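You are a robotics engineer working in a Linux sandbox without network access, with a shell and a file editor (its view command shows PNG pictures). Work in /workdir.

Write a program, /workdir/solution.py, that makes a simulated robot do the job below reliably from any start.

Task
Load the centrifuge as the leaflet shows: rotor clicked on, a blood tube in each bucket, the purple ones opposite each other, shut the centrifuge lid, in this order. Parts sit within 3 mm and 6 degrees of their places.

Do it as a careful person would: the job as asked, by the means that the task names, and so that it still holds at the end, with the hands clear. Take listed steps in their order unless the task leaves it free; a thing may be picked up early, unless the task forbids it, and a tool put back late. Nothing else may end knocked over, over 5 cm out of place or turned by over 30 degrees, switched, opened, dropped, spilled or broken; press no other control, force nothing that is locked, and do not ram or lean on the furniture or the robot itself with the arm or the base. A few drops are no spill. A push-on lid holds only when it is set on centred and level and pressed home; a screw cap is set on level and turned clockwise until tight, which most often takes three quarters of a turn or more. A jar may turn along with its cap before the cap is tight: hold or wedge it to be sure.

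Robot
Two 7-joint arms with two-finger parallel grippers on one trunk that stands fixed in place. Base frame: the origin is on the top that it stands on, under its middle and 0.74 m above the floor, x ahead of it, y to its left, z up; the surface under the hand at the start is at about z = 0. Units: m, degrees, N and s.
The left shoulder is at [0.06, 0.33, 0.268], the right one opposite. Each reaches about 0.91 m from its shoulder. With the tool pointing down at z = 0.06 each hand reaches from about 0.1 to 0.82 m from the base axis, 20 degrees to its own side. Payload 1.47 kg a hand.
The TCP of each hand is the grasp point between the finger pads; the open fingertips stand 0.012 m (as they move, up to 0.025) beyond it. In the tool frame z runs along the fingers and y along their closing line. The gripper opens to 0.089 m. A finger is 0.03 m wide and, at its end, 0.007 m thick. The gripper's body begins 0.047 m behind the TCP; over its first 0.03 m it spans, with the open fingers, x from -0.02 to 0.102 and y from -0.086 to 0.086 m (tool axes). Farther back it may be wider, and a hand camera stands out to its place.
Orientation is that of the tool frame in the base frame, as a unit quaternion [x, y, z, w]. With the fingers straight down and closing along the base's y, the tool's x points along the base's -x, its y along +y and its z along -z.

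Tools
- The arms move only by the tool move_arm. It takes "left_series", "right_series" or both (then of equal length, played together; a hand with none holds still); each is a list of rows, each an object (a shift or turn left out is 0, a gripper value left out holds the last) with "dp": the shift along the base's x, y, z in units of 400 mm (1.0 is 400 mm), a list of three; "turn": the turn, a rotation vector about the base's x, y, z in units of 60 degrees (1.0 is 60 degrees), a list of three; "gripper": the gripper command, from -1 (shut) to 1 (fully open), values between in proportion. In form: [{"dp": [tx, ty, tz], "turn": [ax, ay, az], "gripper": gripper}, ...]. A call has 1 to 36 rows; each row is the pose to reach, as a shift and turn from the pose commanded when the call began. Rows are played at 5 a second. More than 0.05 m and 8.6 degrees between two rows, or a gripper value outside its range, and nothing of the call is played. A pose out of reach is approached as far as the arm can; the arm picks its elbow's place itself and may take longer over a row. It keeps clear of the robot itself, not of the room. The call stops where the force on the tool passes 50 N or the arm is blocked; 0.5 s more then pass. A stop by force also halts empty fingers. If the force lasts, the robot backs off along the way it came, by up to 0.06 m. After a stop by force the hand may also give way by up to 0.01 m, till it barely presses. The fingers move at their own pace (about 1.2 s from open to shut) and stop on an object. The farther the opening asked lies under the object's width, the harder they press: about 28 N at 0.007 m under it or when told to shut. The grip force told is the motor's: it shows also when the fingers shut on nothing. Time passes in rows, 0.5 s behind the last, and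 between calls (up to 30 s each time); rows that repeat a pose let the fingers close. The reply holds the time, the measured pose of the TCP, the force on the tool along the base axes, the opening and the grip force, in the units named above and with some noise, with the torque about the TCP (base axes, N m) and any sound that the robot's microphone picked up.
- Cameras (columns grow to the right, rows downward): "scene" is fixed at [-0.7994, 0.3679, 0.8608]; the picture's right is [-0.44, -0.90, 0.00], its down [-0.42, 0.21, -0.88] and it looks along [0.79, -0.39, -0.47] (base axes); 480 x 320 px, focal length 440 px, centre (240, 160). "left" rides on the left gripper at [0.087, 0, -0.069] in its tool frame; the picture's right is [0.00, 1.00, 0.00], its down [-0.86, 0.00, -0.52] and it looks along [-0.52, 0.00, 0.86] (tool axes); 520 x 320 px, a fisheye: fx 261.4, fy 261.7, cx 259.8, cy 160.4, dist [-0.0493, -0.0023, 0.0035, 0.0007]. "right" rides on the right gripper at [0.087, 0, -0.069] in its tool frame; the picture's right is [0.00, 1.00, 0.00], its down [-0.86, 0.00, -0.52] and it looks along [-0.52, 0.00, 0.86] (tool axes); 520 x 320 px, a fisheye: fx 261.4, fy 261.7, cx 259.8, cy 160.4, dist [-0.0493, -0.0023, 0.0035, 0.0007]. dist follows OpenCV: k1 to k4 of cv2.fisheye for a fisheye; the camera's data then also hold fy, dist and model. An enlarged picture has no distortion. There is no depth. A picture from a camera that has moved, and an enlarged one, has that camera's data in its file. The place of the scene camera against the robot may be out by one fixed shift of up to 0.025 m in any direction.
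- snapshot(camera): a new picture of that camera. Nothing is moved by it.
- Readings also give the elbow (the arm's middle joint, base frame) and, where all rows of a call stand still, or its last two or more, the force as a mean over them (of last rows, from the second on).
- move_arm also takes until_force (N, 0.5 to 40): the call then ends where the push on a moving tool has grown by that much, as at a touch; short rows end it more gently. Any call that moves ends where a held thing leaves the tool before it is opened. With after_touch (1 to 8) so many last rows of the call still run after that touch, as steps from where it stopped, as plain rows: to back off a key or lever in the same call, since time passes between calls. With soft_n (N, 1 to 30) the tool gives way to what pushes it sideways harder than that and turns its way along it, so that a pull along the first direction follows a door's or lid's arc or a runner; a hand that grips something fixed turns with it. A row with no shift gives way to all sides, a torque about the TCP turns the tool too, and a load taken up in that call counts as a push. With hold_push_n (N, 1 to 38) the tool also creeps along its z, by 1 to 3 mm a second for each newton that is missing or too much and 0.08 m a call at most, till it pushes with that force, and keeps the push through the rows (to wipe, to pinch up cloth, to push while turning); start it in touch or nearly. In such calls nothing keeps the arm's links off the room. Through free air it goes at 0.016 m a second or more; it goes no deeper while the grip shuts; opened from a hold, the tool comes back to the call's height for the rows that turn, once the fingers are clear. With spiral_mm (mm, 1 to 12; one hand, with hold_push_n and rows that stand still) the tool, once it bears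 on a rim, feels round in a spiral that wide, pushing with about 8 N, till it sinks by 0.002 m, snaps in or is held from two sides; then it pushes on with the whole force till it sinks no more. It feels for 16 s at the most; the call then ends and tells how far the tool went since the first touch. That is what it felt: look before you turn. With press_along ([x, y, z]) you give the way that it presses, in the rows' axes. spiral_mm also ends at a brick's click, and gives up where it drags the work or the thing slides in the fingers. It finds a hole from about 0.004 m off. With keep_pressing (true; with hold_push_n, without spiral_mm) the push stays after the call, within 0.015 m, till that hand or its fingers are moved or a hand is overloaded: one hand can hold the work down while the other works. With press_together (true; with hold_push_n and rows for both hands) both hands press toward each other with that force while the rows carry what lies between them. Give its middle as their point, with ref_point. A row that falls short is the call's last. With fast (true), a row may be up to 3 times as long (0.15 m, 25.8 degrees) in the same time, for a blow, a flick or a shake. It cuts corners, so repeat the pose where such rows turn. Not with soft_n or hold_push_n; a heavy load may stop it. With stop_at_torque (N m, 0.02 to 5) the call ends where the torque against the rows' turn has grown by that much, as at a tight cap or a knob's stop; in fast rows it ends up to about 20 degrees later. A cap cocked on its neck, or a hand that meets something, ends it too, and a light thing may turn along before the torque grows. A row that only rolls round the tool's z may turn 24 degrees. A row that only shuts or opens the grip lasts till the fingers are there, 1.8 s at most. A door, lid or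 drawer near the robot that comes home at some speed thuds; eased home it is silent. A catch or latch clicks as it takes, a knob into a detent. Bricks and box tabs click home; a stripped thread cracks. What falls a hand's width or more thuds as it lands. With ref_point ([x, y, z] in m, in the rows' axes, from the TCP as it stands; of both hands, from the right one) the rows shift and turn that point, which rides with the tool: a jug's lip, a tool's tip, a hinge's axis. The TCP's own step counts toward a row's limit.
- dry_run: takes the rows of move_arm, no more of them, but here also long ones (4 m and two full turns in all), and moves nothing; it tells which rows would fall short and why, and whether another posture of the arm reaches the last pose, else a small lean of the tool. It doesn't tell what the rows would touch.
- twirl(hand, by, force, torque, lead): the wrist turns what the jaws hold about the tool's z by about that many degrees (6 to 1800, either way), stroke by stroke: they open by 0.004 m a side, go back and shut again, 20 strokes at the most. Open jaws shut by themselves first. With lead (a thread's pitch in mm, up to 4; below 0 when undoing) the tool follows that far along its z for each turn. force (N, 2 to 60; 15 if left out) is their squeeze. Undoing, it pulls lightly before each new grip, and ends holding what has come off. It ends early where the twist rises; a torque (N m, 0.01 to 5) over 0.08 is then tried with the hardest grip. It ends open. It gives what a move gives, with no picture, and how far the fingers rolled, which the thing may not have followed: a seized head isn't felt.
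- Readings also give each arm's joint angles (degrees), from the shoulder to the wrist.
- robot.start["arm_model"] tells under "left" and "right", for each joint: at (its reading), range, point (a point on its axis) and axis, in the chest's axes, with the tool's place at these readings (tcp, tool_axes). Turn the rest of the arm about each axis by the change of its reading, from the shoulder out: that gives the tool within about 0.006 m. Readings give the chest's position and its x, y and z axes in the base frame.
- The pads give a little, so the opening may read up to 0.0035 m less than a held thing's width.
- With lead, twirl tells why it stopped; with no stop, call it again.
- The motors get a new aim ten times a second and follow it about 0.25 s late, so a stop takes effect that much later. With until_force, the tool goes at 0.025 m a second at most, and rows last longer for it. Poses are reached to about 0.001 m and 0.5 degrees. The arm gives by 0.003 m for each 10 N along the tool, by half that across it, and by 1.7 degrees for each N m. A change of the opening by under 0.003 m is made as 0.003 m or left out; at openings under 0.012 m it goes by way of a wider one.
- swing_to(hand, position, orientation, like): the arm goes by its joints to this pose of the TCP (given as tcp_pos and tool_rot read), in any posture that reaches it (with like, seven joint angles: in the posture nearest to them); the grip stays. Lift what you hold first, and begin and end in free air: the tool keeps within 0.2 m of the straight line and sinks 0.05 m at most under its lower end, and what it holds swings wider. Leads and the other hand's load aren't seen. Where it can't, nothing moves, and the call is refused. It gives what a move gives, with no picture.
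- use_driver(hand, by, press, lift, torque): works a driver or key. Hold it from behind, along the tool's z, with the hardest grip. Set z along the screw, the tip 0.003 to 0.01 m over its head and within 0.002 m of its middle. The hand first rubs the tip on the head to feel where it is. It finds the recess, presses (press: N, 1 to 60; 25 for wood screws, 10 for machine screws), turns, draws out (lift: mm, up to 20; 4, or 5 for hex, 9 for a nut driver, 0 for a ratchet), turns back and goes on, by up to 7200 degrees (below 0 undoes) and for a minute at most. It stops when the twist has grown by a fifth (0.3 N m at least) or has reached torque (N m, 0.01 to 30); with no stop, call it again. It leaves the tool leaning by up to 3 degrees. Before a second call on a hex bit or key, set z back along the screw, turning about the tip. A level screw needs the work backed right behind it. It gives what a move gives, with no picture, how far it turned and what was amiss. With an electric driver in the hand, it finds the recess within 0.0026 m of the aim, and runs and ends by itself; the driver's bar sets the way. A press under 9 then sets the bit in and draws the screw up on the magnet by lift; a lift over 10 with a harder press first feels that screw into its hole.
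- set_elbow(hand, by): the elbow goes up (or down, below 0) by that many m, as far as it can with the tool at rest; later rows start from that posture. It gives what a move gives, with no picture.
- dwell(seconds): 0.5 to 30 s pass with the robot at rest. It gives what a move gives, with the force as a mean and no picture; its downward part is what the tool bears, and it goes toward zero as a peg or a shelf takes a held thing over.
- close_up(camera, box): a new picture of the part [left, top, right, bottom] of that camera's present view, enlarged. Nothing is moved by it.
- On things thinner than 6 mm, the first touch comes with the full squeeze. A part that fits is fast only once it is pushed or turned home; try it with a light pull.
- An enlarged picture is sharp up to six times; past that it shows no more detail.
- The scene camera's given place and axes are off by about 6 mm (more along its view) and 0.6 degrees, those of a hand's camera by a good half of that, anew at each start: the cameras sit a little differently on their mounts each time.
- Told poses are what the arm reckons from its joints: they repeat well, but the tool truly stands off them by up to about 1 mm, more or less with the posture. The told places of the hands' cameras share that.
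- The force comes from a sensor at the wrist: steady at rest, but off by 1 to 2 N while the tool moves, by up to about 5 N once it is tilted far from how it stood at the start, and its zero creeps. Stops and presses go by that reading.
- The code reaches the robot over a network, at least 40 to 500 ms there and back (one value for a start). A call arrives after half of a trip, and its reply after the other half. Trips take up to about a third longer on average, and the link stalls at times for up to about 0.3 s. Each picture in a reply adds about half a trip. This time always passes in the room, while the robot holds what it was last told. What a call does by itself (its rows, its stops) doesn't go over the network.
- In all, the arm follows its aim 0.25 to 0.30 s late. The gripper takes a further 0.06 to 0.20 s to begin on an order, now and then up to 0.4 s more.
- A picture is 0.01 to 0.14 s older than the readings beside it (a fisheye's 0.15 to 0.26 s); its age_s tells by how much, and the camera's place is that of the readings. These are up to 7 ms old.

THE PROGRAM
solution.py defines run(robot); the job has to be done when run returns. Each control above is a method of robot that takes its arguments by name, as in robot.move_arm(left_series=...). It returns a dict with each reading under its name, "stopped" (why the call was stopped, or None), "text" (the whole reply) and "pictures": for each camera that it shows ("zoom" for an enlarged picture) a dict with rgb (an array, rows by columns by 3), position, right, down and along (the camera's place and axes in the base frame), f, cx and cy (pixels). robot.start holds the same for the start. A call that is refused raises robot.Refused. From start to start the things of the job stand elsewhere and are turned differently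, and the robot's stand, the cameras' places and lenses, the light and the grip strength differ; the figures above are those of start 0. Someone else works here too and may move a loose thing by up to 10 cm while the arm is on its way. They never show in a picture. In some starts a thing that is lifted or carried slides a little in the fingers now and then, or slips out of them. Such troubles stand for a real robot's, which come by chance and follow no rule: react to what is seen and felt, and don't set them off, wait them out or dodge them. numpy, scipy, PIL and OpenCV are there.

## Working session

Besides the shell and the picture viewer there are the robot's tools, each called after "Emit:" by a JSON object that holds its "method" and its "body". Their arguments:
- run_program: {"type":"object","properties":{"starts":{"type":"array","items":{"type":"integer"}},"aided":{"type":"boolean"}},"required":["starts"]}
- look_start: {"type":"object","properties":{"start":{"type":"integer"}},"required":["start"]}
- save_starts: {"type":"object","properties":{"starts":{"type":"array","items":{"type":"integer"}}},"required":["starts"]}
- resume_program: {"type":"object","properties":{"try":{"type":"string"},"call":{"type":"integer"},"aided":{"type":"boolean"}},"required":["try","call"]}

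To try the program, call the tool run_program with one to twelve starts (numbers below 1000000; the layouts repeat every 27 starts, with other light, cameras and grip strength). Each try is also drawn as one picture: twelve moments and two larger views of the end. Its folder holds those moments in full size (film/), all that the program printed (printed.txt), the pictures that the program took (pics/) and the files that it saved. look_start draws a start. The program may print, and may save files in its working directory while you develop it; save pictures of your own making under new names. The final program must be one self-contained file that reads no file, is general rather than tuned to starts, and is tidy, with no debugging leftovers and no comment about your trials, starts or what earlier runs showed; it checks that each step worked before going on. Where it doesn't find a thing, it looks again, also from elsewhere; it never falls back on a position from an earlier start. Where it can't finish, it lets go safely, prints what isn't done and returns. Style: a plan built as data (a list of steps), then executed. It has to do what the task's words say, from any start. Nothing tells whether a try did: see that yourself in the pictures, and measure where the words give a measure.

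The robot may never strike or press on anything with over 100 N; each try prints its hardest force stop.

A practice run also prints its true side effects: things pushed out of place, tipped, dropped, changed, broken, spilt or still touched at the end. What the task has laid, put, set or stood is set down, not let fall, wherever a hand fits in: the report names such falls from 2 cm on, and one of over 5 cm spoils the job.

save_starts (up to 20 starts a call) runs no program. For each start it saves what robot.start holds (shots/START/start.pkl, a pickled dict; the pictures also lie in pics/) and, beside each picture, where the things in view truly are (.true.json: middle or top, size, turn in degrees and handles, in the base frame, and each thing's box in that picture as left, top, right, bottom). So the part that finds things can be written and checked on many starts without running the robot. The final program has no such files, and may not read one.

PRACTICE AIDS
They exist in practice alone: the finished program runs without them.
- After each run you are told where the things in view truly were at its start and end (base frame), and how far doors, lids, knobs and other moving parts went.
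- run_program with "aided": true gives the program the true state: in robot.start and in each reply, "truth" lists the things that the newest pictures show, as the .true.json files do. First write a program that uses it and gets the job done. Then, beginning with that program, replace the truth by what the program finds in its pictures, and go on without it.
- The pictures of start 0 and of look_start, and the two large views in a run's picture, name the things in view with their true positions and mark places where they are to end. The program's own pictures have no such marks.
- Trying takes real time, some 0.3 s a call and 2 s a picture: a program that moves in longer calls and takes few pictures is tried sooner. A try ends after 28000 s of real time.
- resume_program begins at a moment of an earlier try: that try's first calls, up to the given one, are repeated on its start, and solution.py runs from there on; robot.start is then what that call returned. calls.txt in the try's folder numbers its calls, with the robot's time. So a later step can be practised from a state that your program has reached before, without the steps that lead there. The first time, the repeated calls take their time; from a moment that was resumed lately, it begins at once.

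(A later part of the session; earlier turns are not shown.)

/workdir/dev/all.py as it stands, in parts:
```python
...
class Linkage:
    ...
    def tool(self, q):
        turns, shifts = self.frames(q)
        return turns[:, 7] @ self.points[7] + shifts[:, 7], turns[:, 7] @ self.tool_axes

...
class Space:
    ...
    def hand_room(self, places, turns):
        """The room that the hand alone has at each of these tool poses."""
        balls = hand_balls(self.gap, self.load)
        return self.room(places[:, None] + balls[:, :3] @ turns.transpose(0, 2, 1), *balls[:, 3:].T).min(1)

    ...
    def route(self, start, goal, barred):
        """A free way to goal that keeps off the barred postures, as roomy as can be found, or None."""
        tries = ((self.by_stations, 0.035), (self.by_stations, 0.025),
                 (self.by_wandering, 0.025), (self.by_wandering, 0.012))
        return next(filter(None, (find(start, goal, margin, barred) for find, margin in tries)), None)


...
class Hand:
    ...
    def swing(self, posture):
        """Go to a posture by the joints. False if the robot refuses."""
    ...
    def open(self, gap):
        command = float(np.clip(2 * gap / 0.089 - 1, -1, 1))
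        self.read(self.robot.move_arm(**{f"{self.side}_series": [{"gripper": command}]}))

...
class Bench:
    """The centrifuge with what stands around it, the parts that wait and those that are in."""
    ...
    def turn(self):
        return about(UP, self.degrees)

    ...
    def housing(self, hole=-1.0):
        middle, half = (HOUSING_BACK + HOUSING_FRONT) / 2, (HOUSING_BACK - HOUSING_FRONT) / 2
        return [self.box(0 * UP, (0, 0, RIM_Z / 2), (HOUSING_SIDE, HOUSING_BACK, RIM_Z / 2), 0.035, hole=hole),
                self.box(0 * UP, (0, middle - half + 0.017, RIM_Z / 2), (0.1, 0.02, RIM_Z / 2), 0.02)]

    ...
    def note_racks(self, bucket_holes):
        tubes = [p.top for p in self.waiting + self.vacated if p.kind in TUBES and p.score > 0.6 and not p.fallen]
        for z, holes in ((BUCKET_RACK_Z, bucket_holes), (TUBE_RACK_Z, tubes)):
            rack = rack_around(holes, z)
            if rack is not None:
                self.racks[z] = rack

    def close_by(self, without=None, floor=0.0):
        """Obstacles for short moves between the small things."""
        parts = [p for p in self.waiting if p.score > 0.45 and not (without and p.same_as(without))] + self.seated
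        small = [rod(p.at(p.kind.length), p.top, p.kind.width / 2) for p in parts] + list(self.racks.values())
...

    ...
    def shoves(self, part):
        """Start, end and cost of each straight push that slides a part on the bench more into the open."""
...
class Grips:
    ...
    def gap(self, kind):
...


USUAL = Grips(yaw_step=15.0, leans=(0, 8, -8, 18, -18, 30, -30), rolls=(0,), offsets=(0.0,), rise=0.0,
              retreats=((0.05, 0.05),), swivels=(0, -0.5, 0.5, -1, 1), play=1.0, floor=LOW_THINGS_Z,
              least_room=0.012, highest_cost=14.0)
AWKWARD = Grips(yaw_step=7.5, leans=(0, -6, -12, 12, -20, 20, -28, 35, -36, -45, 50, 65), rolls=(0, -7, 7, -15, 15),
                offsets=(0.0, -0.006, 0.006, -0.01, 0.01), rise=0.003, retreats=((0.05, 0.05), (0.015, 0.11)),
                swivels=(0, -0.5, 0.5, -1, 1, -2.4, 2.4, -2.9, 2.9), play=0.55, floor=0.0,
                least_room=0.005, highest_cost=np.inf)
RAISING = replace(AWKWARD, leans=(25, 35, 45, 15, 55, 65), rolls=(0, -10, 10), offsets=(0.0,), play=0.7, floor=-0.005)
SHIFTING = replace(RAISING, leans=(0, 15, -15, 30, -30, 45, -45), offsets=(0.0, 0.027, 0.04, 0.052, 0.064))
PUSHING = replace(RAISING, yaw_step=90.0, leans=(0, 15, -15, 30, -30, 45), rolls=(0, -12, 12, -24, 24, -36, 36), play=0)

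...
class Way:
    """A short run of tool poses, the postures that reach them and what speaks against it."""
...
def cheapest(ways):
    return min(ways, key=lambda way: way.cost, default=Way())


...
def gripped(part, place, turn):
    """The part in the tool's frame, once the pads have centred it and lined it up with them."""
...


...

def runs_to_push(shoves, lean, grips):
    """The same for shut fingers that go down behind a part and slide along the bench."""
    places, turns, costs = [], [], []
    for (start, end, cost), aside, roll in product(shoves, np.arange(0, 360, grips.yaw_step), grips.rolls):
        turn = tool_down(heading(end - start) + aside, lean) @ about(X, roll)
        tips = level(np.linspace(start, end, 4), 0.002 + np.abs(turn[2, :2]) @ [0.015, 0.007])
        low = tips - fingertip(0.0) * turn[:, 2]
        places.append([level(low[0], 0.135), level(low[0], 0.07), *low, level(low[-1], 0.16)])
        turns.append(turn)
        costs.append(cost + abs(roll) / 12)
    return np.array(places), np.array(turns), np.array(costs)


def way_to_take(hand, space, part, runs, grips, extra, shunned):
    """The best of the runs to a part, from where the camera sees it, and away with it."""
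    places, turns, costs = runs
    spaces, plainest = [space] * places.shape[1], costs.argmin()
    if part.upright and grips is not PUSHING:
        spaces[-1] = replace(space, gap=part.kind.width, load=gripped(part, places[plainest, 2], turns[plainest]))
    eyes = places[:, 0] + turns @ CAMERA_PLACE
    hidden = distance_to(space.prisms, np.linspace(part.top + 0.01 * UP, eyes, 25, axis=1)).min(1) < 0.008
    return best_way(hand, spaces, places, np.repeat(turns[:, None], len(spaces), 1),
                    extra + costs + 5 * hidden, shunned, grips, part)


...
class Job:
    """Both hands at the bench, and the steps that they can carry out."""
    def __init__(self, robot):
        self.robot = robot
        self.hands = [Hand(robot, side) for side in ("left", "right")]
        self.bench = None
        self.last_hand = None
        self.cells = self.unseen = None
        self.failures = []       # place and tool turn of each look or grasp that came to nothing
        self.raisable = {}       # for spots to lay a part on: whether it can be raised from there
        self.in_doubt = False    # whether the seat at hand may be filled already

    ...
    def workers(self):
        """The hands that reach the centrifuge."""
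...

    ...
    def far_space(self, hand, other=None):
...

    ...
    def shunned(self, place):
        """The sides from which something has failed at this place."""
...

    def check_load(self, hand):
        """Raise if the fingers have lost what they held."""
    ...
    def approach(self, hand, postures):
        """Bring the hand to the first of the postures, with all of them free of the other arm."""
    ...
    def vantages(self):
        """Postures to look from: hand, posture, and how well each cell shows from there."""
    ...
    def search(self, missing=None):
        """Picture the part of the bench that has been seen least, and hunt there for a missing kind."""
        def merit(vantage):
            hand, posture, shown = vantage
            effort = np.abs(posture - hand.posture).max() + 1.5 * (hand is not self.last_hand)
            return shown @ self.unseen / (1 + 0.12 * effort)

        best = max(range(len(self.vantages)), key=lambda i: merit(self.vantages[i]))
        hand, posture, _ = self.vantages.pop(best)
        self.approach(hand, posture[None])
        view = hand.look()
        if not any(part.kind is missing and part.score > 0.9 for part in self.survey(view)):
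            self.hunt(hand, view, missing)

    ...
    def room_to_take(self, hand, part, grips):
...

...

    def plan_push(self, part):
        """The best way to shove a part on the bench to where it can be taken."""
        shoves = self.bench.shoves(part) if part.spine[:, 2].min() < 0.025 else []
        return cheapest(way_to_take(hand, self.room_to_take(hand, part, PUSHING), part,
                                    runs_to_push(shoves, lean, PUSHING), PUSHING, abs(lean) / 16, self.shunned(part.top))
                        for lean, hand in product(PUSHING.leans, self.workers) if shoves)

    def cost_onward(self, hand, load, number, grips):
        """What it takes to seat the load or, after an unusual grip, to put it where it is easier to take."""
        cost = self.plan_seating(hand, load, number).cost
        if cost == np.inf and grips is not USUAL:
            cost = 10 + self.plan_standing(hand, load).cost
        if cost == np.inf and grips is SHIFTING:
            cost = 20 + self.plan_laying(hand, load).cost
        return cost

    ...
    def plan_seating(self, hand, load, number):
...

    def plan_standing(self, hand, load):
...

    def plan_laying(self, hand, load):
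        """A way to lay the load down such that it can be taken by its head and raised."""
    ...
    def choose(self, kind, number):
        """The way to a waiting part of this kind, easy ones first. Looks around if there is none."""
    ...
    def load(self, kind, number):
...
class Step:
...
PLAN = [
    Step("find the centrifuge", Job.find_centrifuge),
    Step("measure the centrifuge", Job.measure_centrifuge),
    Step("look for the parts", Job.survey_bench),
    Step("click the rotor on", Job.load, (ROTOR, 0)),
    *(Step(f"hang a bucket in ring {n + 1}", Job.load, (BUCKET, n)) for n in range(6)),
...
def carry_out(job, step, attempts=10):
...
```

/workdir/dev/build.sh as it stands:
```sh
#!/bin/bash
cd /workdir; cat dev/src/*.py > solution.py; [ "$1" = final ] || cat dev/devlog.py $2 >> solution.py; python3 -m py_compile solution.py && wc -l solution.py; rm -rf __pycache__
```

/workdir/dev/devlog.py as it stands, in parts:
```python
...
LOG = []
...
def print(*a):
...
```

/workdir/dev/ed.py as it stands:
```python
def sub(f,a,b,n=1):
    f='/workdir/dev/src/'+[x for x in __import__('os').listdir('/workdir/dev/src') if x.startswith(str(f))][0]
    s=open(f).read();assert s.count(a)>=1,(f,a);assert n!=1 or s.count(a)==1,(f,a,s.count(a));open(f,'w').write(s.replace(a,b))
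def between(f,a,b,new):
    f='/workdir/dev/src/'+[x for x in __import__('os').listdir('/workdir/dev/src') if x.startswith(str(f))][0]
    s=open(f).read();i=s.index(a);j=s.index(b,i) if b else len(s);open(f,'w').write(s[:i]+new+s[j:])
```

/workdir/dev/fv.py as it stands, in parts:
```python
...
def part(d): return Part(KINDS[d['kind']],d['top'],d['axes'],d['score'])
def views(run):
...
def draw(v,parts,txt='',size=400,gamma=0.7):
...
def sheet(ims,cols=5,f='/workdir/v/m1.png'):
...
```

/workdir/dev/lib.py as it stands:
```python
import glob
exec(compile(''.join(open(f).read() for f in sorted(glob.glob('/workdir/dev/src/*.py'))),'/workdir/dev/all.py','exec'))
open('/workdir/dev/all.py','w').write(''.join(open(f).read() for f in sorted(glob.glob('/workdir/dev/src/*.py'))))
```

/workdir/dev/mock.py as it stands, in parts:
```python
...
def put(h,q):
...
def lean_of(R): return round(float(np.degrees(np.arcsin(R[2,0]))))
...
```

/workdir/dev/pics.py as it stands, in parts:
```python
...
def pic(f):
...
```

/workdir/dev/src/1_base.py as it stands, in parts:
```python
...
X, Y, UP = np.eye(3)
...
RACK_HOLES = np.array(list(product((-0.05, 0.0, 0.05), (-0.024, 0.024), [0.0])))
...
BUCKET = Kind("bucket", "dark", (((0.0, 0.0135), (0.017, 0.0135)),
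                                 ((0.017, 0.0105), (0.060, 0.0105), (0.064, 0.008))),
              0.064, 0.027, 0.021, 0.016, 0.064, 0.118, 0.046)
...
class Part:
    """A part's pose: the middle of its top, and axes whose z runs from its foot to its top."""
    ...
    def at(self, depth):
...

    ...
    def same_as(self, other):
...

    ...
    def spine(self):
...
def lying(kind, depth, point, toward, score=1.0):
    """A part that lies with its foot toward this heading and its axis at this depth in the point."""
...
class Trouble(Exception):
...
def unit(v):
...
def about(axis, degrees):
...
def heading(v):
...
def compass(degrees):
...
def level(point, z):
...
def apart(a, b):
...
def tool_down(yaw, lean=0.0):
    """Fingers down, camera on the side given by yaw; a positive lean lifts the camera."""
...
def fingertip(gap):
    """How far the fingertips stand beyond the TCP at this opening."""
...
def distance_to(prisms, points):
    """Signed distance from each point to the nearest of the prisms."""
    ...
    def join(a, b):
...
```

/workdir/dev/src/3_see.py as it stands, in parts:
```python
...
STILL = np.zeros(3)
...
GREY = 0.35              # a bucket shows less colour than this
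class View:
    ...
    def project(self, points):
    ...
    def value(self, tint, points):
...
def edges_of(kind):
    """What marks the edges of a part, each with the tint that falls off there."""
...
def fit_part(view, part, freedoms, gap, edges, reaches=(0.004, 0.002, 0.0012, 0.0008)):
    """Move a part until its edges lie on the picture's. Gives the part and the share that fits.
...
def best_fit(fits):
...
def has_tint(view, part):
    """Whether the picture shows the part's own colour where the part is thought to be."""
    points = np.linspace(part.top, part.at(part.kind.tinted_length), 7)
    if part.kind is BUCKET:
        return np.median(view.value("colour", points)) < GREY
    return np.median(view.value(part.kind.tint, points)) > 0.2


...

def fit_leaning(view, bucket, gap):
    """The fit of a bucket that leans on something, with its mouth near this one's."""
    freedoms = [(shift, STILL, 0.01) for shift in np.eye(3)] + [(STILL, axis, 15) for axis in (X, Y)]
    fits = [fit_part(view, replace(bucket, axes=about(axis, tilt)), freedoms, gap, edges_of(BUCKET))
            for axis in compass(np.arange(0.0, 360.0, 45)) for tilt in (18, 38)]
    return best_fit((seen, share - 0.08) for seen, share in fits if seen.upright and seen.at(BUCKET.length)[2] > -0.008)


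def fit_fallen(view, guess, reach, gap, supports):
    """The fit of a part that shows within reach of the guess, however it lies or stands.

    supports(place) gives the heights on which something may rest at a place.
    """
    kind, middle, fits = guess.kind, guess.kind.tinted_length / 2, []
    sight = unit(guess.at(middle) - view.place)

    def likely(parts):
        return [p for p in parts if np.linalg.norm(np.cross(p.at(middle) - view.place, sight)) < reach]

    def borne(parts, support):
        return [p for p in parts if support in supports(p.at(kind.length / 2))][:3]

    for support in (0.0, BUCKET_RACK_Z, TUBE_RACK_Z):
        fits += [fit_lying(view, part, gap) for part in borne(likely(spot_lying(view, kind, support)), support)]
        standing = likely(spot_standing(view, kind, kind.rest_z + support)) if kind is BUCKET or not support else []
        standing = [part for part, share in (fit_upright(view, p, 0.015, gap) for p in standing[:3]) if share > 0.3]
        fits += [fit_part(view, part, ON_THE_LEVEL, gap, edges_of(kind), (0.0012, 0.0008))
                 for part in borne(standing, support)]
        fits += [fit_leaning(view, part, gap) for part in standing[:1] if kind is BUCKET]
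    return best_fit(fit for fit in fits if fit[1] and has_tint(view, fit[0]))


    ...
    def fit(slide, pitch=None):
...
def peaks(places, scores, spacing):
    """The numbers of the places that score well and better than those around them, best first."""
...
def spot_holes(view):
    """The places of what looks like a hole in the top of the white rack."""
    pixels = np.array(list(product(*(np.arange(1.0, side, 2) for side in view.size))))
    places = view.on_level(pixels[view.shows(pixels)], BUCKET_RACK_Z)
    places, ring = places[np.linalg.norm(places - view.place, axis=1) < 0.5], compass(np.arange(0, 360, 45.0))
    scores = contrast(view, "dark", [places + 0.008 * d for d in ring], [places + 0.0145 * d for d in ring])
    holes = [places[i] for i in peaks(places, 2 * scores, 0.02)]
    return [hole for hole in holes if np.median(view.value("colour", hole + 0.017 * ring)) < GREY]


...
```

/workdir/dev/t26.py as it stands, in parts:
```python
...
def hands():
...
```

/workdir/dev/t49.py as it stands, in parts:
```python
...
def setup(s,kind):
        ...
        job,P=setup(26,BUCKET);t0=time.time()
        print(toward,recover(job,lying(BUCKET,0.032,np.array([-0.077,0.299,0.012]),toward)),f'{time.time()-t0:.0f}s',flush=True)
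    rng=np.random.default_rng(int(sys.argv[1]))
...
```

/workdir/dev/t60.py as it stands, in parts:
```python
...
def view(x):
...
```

```bash
cd /workdir/dev; cat > /tmp/e.py <<'EOF'
from ed import *
sub(3,"    return np.median(view.value(part.kind.tint, points)) > 0.2","    return np.median(view.value(part.kind.tint, points)) > 0.4")
sub(3,'''    holes = [places[i] for i in peaks(places, 2 * scores, 0.02)]
    return [hole for hole in holes if np.median(view.value("colour", hole + 0.017 * ring)) < GREY]
''','''    holes = places[peaks(places, 2 * scores, 0.02)]
    light, colour = (np.median(view.value(tint, holes[:, None] + 0.017 * ring), 1) for tint in ("light", "colour"))
    return holes[(colour < GREY) & (light > light.max(initial=0) - 0.25)]
''')
EOF
PYTHONPATH=. python3 /tmp/e.py; python3 t66.py | grep -E "162026|189016|162016" | cut -c1-150; cat > t67.py <<'EOF'
"""fit_fallen on logged zooms near a place"""
from fv import *
import time
def bench_of(L,V):
    c=[e[2] for e in L if e[0]=='fit_centrifuge'][0];B=Bench(c[1],c[2])
    W=[e[2] for e in L if e[0]=='waiting'];B.waiting=[part(p) for p in W[min(6,len(W)-1)] if p['kind']!='bucket' and p['kind']!='rotor']
    for n,v in V.items():
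        if v.bend is not None and n<300 and n>15: B.note_racks(spot_holes(v))
    return B
if __name__=='__main__':
  ims=[]
  for a in sys.argv[1:]:
    run,x,y,z,n0=a.split(',');p=np.array([float(x),float(y),float(z)]);L,V=views(run);B=bench_of(L,V);k=0
    for e in L:
        if e[0]=='fit_part' and e[2]['free']=='fallen' and e[1]>int(n0) and e[1] in V and V[e[1]].bend is None:
            v=V[e[1]];u=v.project(p)
            if (np.abs(u-v.size/2)<v.size*0.3).all() and k<5:
                t0=time.time();g=part(e[2]['guess']);s,sh=fit_fallen(v,g,0.04,e[2]['gap'],B.supports);k+=1
                ims.append(draw(v,[(s,(0,255,0))] if s else [],f"{e[1]} {sh:.2f} "+(f"{(s.top*1000).round().astype(int)} t{np.degrees(np.arccos(s.axes[2,2])):.0f} h{heading(s.axes[:,2]):.0f}" if s else ''),320))
    print(run,list(B.racks),k,f'{time.time()-t0:.1f}s')
  sheet(ims,5)
EOF
python3 t67.py 035:216012,0.15,0.095,0.04,200 035:216021,0.227,0.449,0.065,200 035:216002,0.155,-0.115,0.055,200
```

```text
034:162016 13 found 2 first [100.] err [1, 2] max deg 1.4 0.15s tint [0.99 1.  ]
034:162026 29 found 11 first [24.] err [3, 1, 1, 2, 6, 1, 2, 2, 3, 2, 2] max deg 2.0 0.13s tint [1. 1.]
034:189016 15 found 3 first [228.] err [1, 2, 2] max deg 1.1 0.14s tint [1. 1.]
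035:216012 [0.046, 0.04] 5 1.8s
035:216021 [0.04, 0.046] 5 1.1s
035:216002 [0.04, 0.046] 3 1.0s
```

View /workdir/v/m1.png

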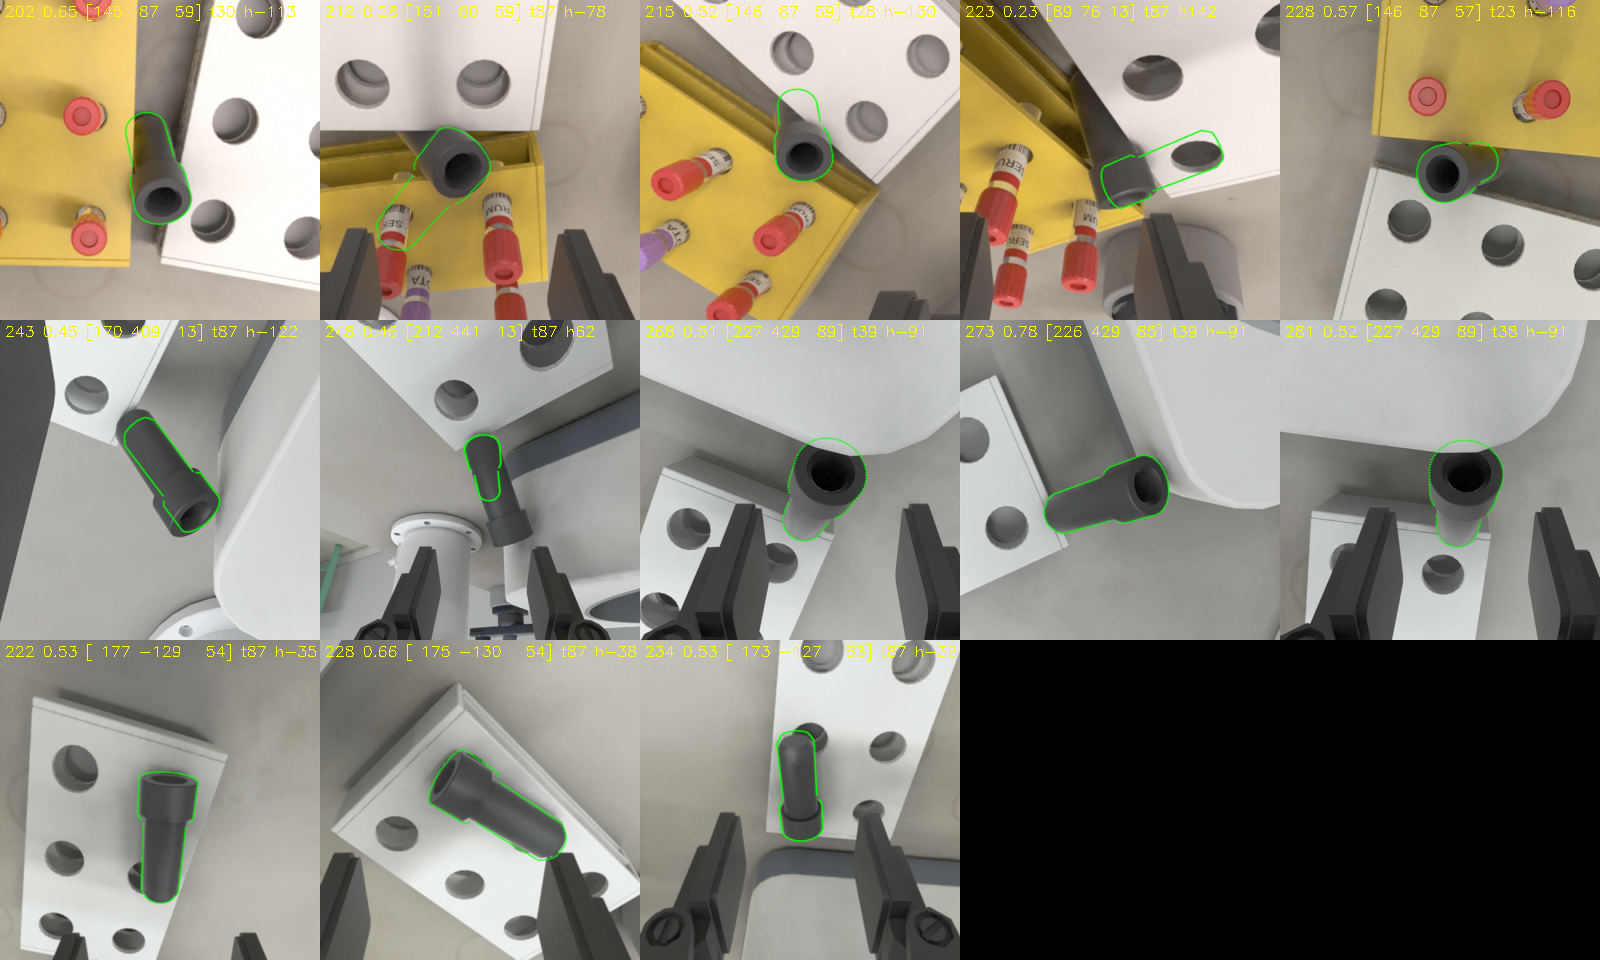

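```bash
cd /workdir/dev; cat > /tmp/e.py <<'EOF'
from ed import *
between(3,'''def fit_leaning(''','''def fit_fallen(''','''def fit_leaning(view, bucket, gap):
    """The fit of a bucket that leans on something, with its mouth near this one's."""
    freedoms = [(shift, STILL, 0.01) for shift in np.eye(3)] + [(STILL, axis, 15) for axis in (X, Y)]
    leans = [bucket.axes] + [about(axis, tilt) for axis in compass(np.arange(0.0, 360.0, 45)) for tilt in (18, 38)]
    fits = [fit_part(view, replace(bucket, axes=axes), freedoms, gap, edges_of(BUCKET)) for axes in leans]
    return best_fit(fit for fit in fits if fit[0].upright and fit[0].at(BUCKET.length)[2] > -0.008)


''')
sub(3,'''    kind, middle, fits = guess.kind, guess.kind.tinted_length / 2, []
    sight = unit(guess.at(middle) - view.place)
''','''    kind, middle = guess.kind, guess.kind.tinted_length / 2
    sight = unit(guess.at(middle) - view.place)
    fits = [fit_leaning(view, guess, gap)] if kind is BUCKET and guess.upright else []
''')
EOF
PYTHONPATH=. python3 /tmp/e.py; cat > t68.py <<'EOF'
"""planning of recoveries with racks"""
from t49 import *
def racks(job):
    B=job.bench;c=B.spindle+B.turn@[-0.245,-0.090,0];B.note_racks(c+RACK_HOLES@B.turn.T)
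def recover(job,part):
    B=job.bench;B.waiting.append(part);out=[];k=part.kind
    try:
        for _ in range(5):
            w=job.choose(k,5);h=w.hand;h.gap=w.grips.gap(k);job.approach(h,w.postures);B.waiting=[p for p in B.waiting if not p.same_as(w.goal)]
            tag='U' if w.grips is USUAL else 'A' if w.grips is AWKWARD else 'R' if w.grips is RAISING else 'S' if w.grips is SHIFTING else 'P'
            out.append(f"{h.side[0]}{tag}{lean_of(w.turns[0])}/{np.degrees(np.arcsin(w.turns[0][2,1])):.0f}:{w.cost:.0f}")
            if tag=='P':
                d=w.places[-2]-w.places[2];d=unit(d)*(np.linalg.norm(d)-0.03);out.append(f'>{heading(d):.0f},{np.linalg.norm(d):.2f}');put(h,w.postures[-1])
                B.waiting.append(replace(w.goal,top=w.goal.top+d));continue
            h.gap=k.width;h.load=gripped(w.goal,w.places[2],w.turns[2]);put(h,w.postures[-1])
            v=job.plan_seating(h,h.load,5);done=bool(v);v=v or job.plan_standing(h,h.load) or job.plan_laying(h,h.load)
            out.append(('seat' if done else 'stand' if v.goal.upright else 'lay')+str(lean_of(v.turns[0])))
            job.approach(h,v.postures);h.load=None;put(h,v.postures[0])
            if done: break
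            B.waiting.append(v.goal)
    except Trouble as e: out.append('!!'+str(e))
    return ' '.join(out)
def lie(k,head,mid): return lying(k,k.length/2,np.r_[mid,(k.width+k.girth)/4],heading(np.subtract(mid,head)))
def lean(top,t,h): return Part(BUCKET,np.array(top),about(compass(h+90.),t),1.0)
CASES=[(0,lambda:lie(BUCKET,(0.089,-0.117),(0.066,-0.139))),(0,lambda:lie(RED,(0.226,-0.116),(0.207,-0.152))),(5,lambda:lie(BUCKET,(0.308,0.0175),(0.298,-0.014))),
 (8,lambda:lie(BUCKET,(0.164,-0.184),(0.142,-0.161))),(10,lambda:lie(RED,(0.105,-0.108),(0.093,-0.147))),(14,lambda:lie(BUCKET,(0.173,-0.212),(0.158,-0.186))),
 (12,lambda:lean((0.146,0.087,0.059),28,-118)),(21,lambda:lean((0.227,0.429,0.087),39,-91)),(19,lambda:lie(RED,(0.293,-0.091),(0.316,-0.058))),(19,lambda:lie(RED,(0.339,-0.025),(0.316,-0.058)))]
if __name__=='__main__':
  if sys.argv[1]=='c':
    for s,f in CASES[int(sys.argv[2])::2]:
        p=f();job,P=setup(s,p.kind);racks(job);t0=time.time();B=job.bench
        print(s,p.kind.name[:3],len(B.racks),np.round(distance_to(B.close_by(None,-1),p.spine[[0,3,-1]]),3),recover(job,p),f'{time.time()-t0:.0f}s',flush=True)
  else:
    rng=np.random.default_rng(int(sys.argv[1]))
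    for s in range(int(sys.argv[1])%2,27,2):
        for kind in (BUCKET,RED):
            job,P=setup(s,kind);racks(job);B=job.bench
            while 1:
                src=rng.choice([p for p in P if p.kind is kind]);m=src.top+rng.uniform()*(B.spindle-src.top)+rng.normal(0,0.05,3)
                part=lying(kind,kind.length/2,level(m,(kind.width+kind.girth)/4),rng.uniform(0,360))
                if kind.width/2-0.001<distance_to(B.close_by(None,-1)+B.housing(),part.spine).min()<0.025: break
            t0=time.time();print(s,kind.name[:3],(m[:2]*1000).round(),np.round(distance_to(B.close_by(None,-1),part.spine[[0,3,-1]])*1000),recover(job,part),f'{time.time()-t0:.0f}s',flush=True)
EOF
python3 -c "import lib"; python3 t68.py c 0 > /tmp/a.txt 2>&1 & sleep 2; python3 t68.py c 1 2>&1 | tail -8 | cut -c1-200; wait; tail -8 /tmp/a.txt | cut -c1-200
```

```text
0 red 2 [0.011 0.024 0.037] !!unreachable 0s
8 buc 2 [0.029 0.023 0.023] lP-30/10:10 >165,0.06 lR35/0:18 stand-52 lU-8/0:4 seat-8 8s
14 buc 2 [0.046 0.033 0.022] lS30/0:26 lay30 rR45/0:9 seat-42 9s
21 buc 2 [0.018 0.03  0.001] lA-6/1:10 seat-45 26s
19 red 2 [0.024 0.017 0.009] !!unreachable 1s
0 buc 2 [0.03  0.062 0.094] rR45/0:13 seat-42 3s
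5 buc 2 [0.014 0.028 0.041] !!unreachable 3s
10 red 2 [0.025 0.038 0.068] rR-15/10:27 stand74 !!the other arm is in the way 1s
12 buc 2 [0.018 0.011 0.009] lA-1/-8:7 seat-28 35s
19 red 2 [0.009 0.017 0.024] !!unreachable 2s
```

```bash
cd /workdir/dev; cat > t69.py <<'EOF'
from t68 import *
for i in (1,2,8):
    s,f=CASES[i];p=f();job,P=setup(s,p.kind);racks(job);B=job.bench;S=B.shoves(p)
    print(s,p.kind.name,'local',((p.spine[[0,-1]]-B.spindle)@B.turn)[:,:2].round(3).tolist(),[(round(heading(e-a)),round(c,1)) for a,e,c in S][:8])
    if not S: continue
    for hand in job.workers[:1]:
        sp=job.room_to_take(hand,p,PUSHING)
        for lean_ in PUSHING.leans:
            pl,tu,co=runs_to_push(S,lean_,PUSHING);R=np.array([sp.hand_room(pl[:,k],tu) for k in range(7)]).T;b=R.min(1).argmax()
            print('  ',lean_,(R[b]*1000).round(),heading(tu[b][:,0])//1,np.degrees(np.arcsin(tu[b][2,1])).round())
EOF
python3 t69.py
```

```text
0 red tube local [[-0.159, -0.067], [-0.134, -0.146]] [(-120, np.float32(4.5)), (-112, np.float32(4.6))]
   0 [147.  20. -39. -35. -15. -37.  94.] -23.0 12.0
   15 [123.  15. -28. -32. -25. -25.  91.] -31.0 12.0
   -15 [123.  15. -28. -32.  -7.   5.  91.] 149.0 -12.0
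   30 [134.  29. -22. -39. -31. -29.  81.] -121.0 -21.0
   -30 [133.  12. -33. -46. -22. -14.  90.] 149.0 -10.0
   45 [ 79. -30. -36. -40. -14. -40. -18.] 59.0 8.0
5 bucket local [[-0.194, 0.084], [-0.165, 0.027]] [(45, np.float32(2.6)), (38, 2.8), (45, 2.8), (53, 2.8), (60, 2.8), (68, 2.8), (53, np.float32(3.3)), (38, np.float32(3.4))]
   0 [151.  40.  -5.  -5.  -5.  15.   8.] 135.0 0.0
   15 [106.  -7. -16. -18. -10.  31.  45.] -128.0 0.0
   -15 [119.  43.  -1. -14.  -8.  34. 155.] 150.0 -12.0
   30 [ 50.   4. -17. -15.  -3.  33.  10.] -150.0 0.0
   -30 [ 50.   4. -17. -15.  -3.  33.  10.] 29.0 0.0
   45 [ 70.   1.  -2. -10. -18. -26. 113.] 37.0 -8.0
19 red tube local [[-0.128, -0.003], [-0.143, 0.078]] [(68, np.float32(4.1)), (60, np.float32(4.5)), (53, np.float32(4.6)), (60, np.float32(4.7)), (-150, np.float32(4.8)), (75, np.float32(4.9)), (60, np.float32(5.1)), (53, np.float32(5.7))]
   0 [-30. -33. -34. -39. -21.  33.   4.] -38.0 24.0
   15 [-26. -27. -27.  -3. -19. -19. -19.] -38.0 0.0
   -15 [  9.   9. -15. -15.  -7.  34.   0.] 135.0 -12.0
   30 [18. 16.  0.  0.  0.  0. 12.] -46.0 -21.0
   -30 [ -8. -20. -20.  -5. -33. -33.  77.] 142.0 10.0
   45 [39. 28.  0. -9.  5. 24. 44.] -46.0 8.0
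```

```bash
cd /workdir/dev; cat > t70.py <<'EOF'
from t68 import *
rng=np.random.default_rng(0)
for i in (1,2,8):
    s,f=CASES[i];p=f();job,P=setup(s,p.kind);racks(job);B=job.bench;S=B.shoves(p);hand=job.workers[0];sp=job.room_to_take(hand,p,PUSHING)
    def ev(Z,k):
        a,e,_=S[k];w=unit(e-a);n=np.cross(UP,w)
        tu=(Rotation.from_euler('z',heading(w)+Z[:,:1],degrees=True).as_matrix()@np.diag([1.,-1,-1]))@Rotation.from_euler('YX',Z[:,1:3],degrees=True).as_matrix()
        z=0.002+np.abs(tu[:,2,:2])@[0.015,0.007];st=a+Z[:,3:4]*n/1000+Z[:,4:5]*w/1000;en=e+Z[:,3:4]*n/1000
        return np.min([sp.hand_room(level(st+t*(en-st),z)-0.025*tu[:,:,2],tu) for t in (0,.33,.66,1)],0)
    lo,hi=np.array([0,-50,-45,-14,-10]),np.array([360,50,45,14,8]);res=[]
    for k in range(min(len(S),8)):
        Z=rng.uniform(lo,hi,(2500,5))
        for it in range(4):
            r=ev(Z,k);E=Z[np.argsort(-r)[:20]];Z=np.vstack([E,np.clip(np.repeat(E,20,0)+rng.normal(0,1,(400,5))*[10,4,4,2,2]/(1+it),lo-[99,0,0,0,0],hi+[99,0,0,0,0])])
        res.append((round(r.max()*1000),round(heading(S[k][1]-S[k][0])),E[0].round().tolist()))
    print(s,sorted(res)[::-1][:4])
EOF
python3 t70.py
```

```text
0 [(2, -120, [287.0, -22.0, -10.0, 14.0, -10.0]), (-10, -112, [248.0, -15.0, 0.0, 13.0, -7.0])]
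5 [(12, 45, [54.0, -35.0, 33.0, -11.0, 6.0]), (11, 45, [57.0, -35.0, 35.0, -14.0, 7.0]), (10, 38, [63.0, -34.0, 37.0, -14.0, -1.0]), (9, 53, [49.0, -20.0, 19.0, -7.0, 8.0])]
19 [(13, 53, [255.0, 28.0, -10.0, 8.0, 5.0]), (12, 53, [277.0, 32.0, 17.0, 8.0, 7.0]), (6, -150, [79.0, 36.0, -26.0, -11.0, -10.0]), (4, 60, [260.0, 23.0, 4.0, 14.0, 8.0])]
```

```bash
cd /workdir/dev; cat > /tmp/e.py <<'EOF'
from ed import *
between(6,'''def runs_to_push(''','''def way_to_take(''','''def runs_to_push(shoves, space, count=15000):
    """The same for shut fingers that go down behind a part and slide along the bench, tried at random slants."""
    chance = np.random.default_rng(0)
    picks = chance.integers(len(shoves), size=count)
    starts, ends, costs = (np.array(column)[picks] for column in zip(*shoves))
    slants, asides = chance.uniform([0, -40, -40], [360, 40, 40], (count, 3)), chance.uniform(-1, 1, (count, 1))
    turns = tool_down(0) @ Rotation.from_euler("ZYX", slants, degrees=True).as_matrix()
    across, tip = np.cross(UP, unit(ends - starts)), turns[:, :, :2] * [0.015, 0.007]
    aside = asides * across * np.abs(across[:, None] @ tip).sum(2)
    low = level(np.linspace(starts, ends, 4) + aside, 0.002 + np.abs(tip[:, 2]).sum(1)) - fingertip(0) * turns[:, :, 2]
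    places = np.stack([level(low[0], 0.135), level(low[0], 0.07), *low, level(low[-1], 0.16)], 1)
    roomy = np.argsort(-np.minimum(space.hand_room(low[0], turns), 0.03) + 0.002 * costs)[:1500]
    return places[roomy], turns[roomy], (costs + 3 * asides[:, 0] ** 2 + np.abs(slants[:, 1:]).sum(1) / 30)[roomy]


''')
sub(6,"PUSHING = replace(RAISING, yaw_step=90.0, leans=(0, 15, -15, 30, -30, 45), rolls=(0, -12, 12, -24, 24, -36, 36), play=0)","PUSHING = replace(RAISING, play=0, least_room=0.002)")
between(7,'''    def plan_push(''','''    def cost_onward(''','''    def plan_push(self, part):
        """The best way to shove a part on the bench to where it can be taken."""
        shoves = self.bench.shoves(part) if part.spine[:, 2].min() < 0.025 else []
        spaces = [(hand, self.room_to_take(hand, part, PUSHING)) for hand in self.workers if shoves]
        return cheapest(way_to_take(hand, space, part, runs_to_push(shoves, space), PUSHING, 0, self.shunned(part.top))
                        for hand, space in spaces)

''')
EOF
PYTHONPATH=. python3 /tmp/e.py; python3 -c "import lib"; python3 t68.py c 0 > /tmp/a.txt 2>&1 & sleep 2; python3 t68.py c 1 2>&1 | tail -8 | cut -c1-200; wait; tail -8 /tmp/a.txt | cut -c1-200
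```

```text
0 red 2 [0.011 0.024 0.037] !!unreachable 3s
8 buc 2 [0.029 0.023 0.023] lP-18/16:7 >172,0.06 lR35/0:19 stand-52 rU0/0:4 seat0 8s
14 buc 2 [0.046 0.033 0.022] lS30/0:26 lay30 rR45/0:9 seat-42 10s
21 buc 2 [0.018 0.03  0.001] lA-6/1:10 seat-45 27s
19 red 2 [0.024 0.017 0.009] lP35/22:15 >45,0.15 lR35/0:11 seat-54 5s
0 buc 2 [0.03  0.062 0.094] rR45/0:13 seat-42 3s
5 buc 2 [0.014 0.028 0.041] lP-24/-16:14 >45,0.14 lR-25/0:16 stand62 lU-18/0:5 seat-18 10s
10 red 2 [0.025 0.038 0.068] rR-15/10:27 stand74 !!the other arm is in the way 1s
12 buc 2 [0.018 0.011 0.009] lA-1/-8:7 seat-28 34s
19 red 2 [0.009 0.017 0.024] lP35/22:20 >45,0.15 lS-15/0:26 lay-15 rR25/0:11 seat-64 11s
```

```bash
cd /workdir/dev; cat > /tmp/e.py <<'EOF'
from ed import *
between(7,'''        def merit(vantage):''','''        self.approach(hand, posture[None])''','''        def merit(number):
            hand, posture, shown = self.vantages[number]
            effort = np.abs(posture - hand.posture).max() + 1.5 * (hand is not self.last_hand)
            return shown @ self.unseen / (1 + 0.12 * effort) * 0.2 ** self.visits.count(number)

        self.visits.append(max(range(len(self.vantages)), key=merit))
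        hand, posture, _ = self.vantages[self.visits[-1]]
''')
sub(7,"        self.failures = []  ","        self.visits = []         # the numbers of the vantages that have been looked from\n        self.failures = []  ")
EOF
PYTHONPATH=. python3 /tmp/e.py; cat > e8.py <<'EOF'

_go, _pg, _pp, _ch, _D = Job.go, Job.plan_grasp, Job.plan_push, Job.choose, dict(armed=False, keep=[], used=[])
def go(self, hand, goal):
    if hand.load and _D["armed"]:
        _D["armed"] = False
        first = self.far_space(hand).route(hand.posture, goal, hand.barred)[0]
        for f in [*_D["rng"].uniform(0.0, 0.9, 10), 0.1, 0.0]:
            q = hand.posture + f * (first - hand.posture)
            if distance_to(self.bench.housing(), level(hand.linkage.tool(q[None])[0], np.array([0.05])))[0] > 0.05: break
        hand.swing(q); hand.open(0.05); self.robot.dwell(seconds=1); LOG.append(("print", SPY.n, f"DROP {hand.load.kind.name} {hand.place.round(3)}"))
        _D["used"] = []; _D["keep"] = [p.top for p in self.bench.waiting if p.score > 0.6 and not p.fallen] + _D["lost"]
        self.check_load(hand)
    _go(self, hand, goal)
def kept(p): return any(apart(p.top, t) < 0.02 for t in _D["keep"])
def choose(self, kind, number):
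    w = _ch(self, kind, number); g = w.grips
    _D["used"].append("U" if g is USUAL else "A" if g is AWKWARD else "R" if g is RAISING else "S" if g is SHIFTING else "P"); return w
Job.go, Job.choose = go, choose
Job.plan_grasp = lambda s, p, n, g: Way() if kept(p) else _pg(s, p, n, g)
Job.plan_push = lambda s, p: Way() if kept(p) else _pp(s, p)
def _run(robot):
    global print
    job = Job(robot); _D["rng"] = np.random.default_rng(int(abs(job.hands[0].lens["position"][0]) * 1e6 + job.hands[0].lens["f"] * 1e3)); _D["lost"] = []
    loud, out, seats = print, [], []
    print = lambda *a: LOG.append(("print", SPY.n, " ".join(map(str, a))))
    try:
        for step in PLAN[:4]: carry_out(job, step)
        def trial(kind, n):
            _D.update(armed=True, keep=list(_D["lost"])); job.in_doubt = False; n0 = SPY.n
            ok = carry_out(job, Step("t", Job.load, (kind, n)), 5)
            if not ok:
                carry_out(job, PLAN[-1], 2); _D["lost"] += [p.top for p in job.bench.waiting if p.fallen]
            out.append(f"{kind.name[0]}{n0}-{SPY.n}:{''.join(_D['used'])[:9]}{'+' if ok else '!'}"); return ok
        for n in range(4):
            if SPY.n < 500 and trial(BUCKET, n): seats.append(n)
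        for n, kind in zip(seats, (RED, PURPLE, RED, RED)):
            if SPY.n < 800: trial(kind, n)
    finally:
        print = loud; print(" ".join(out))
EOF
./build.sh dev dev/e8.py
```

```text
2317 solution.py
```

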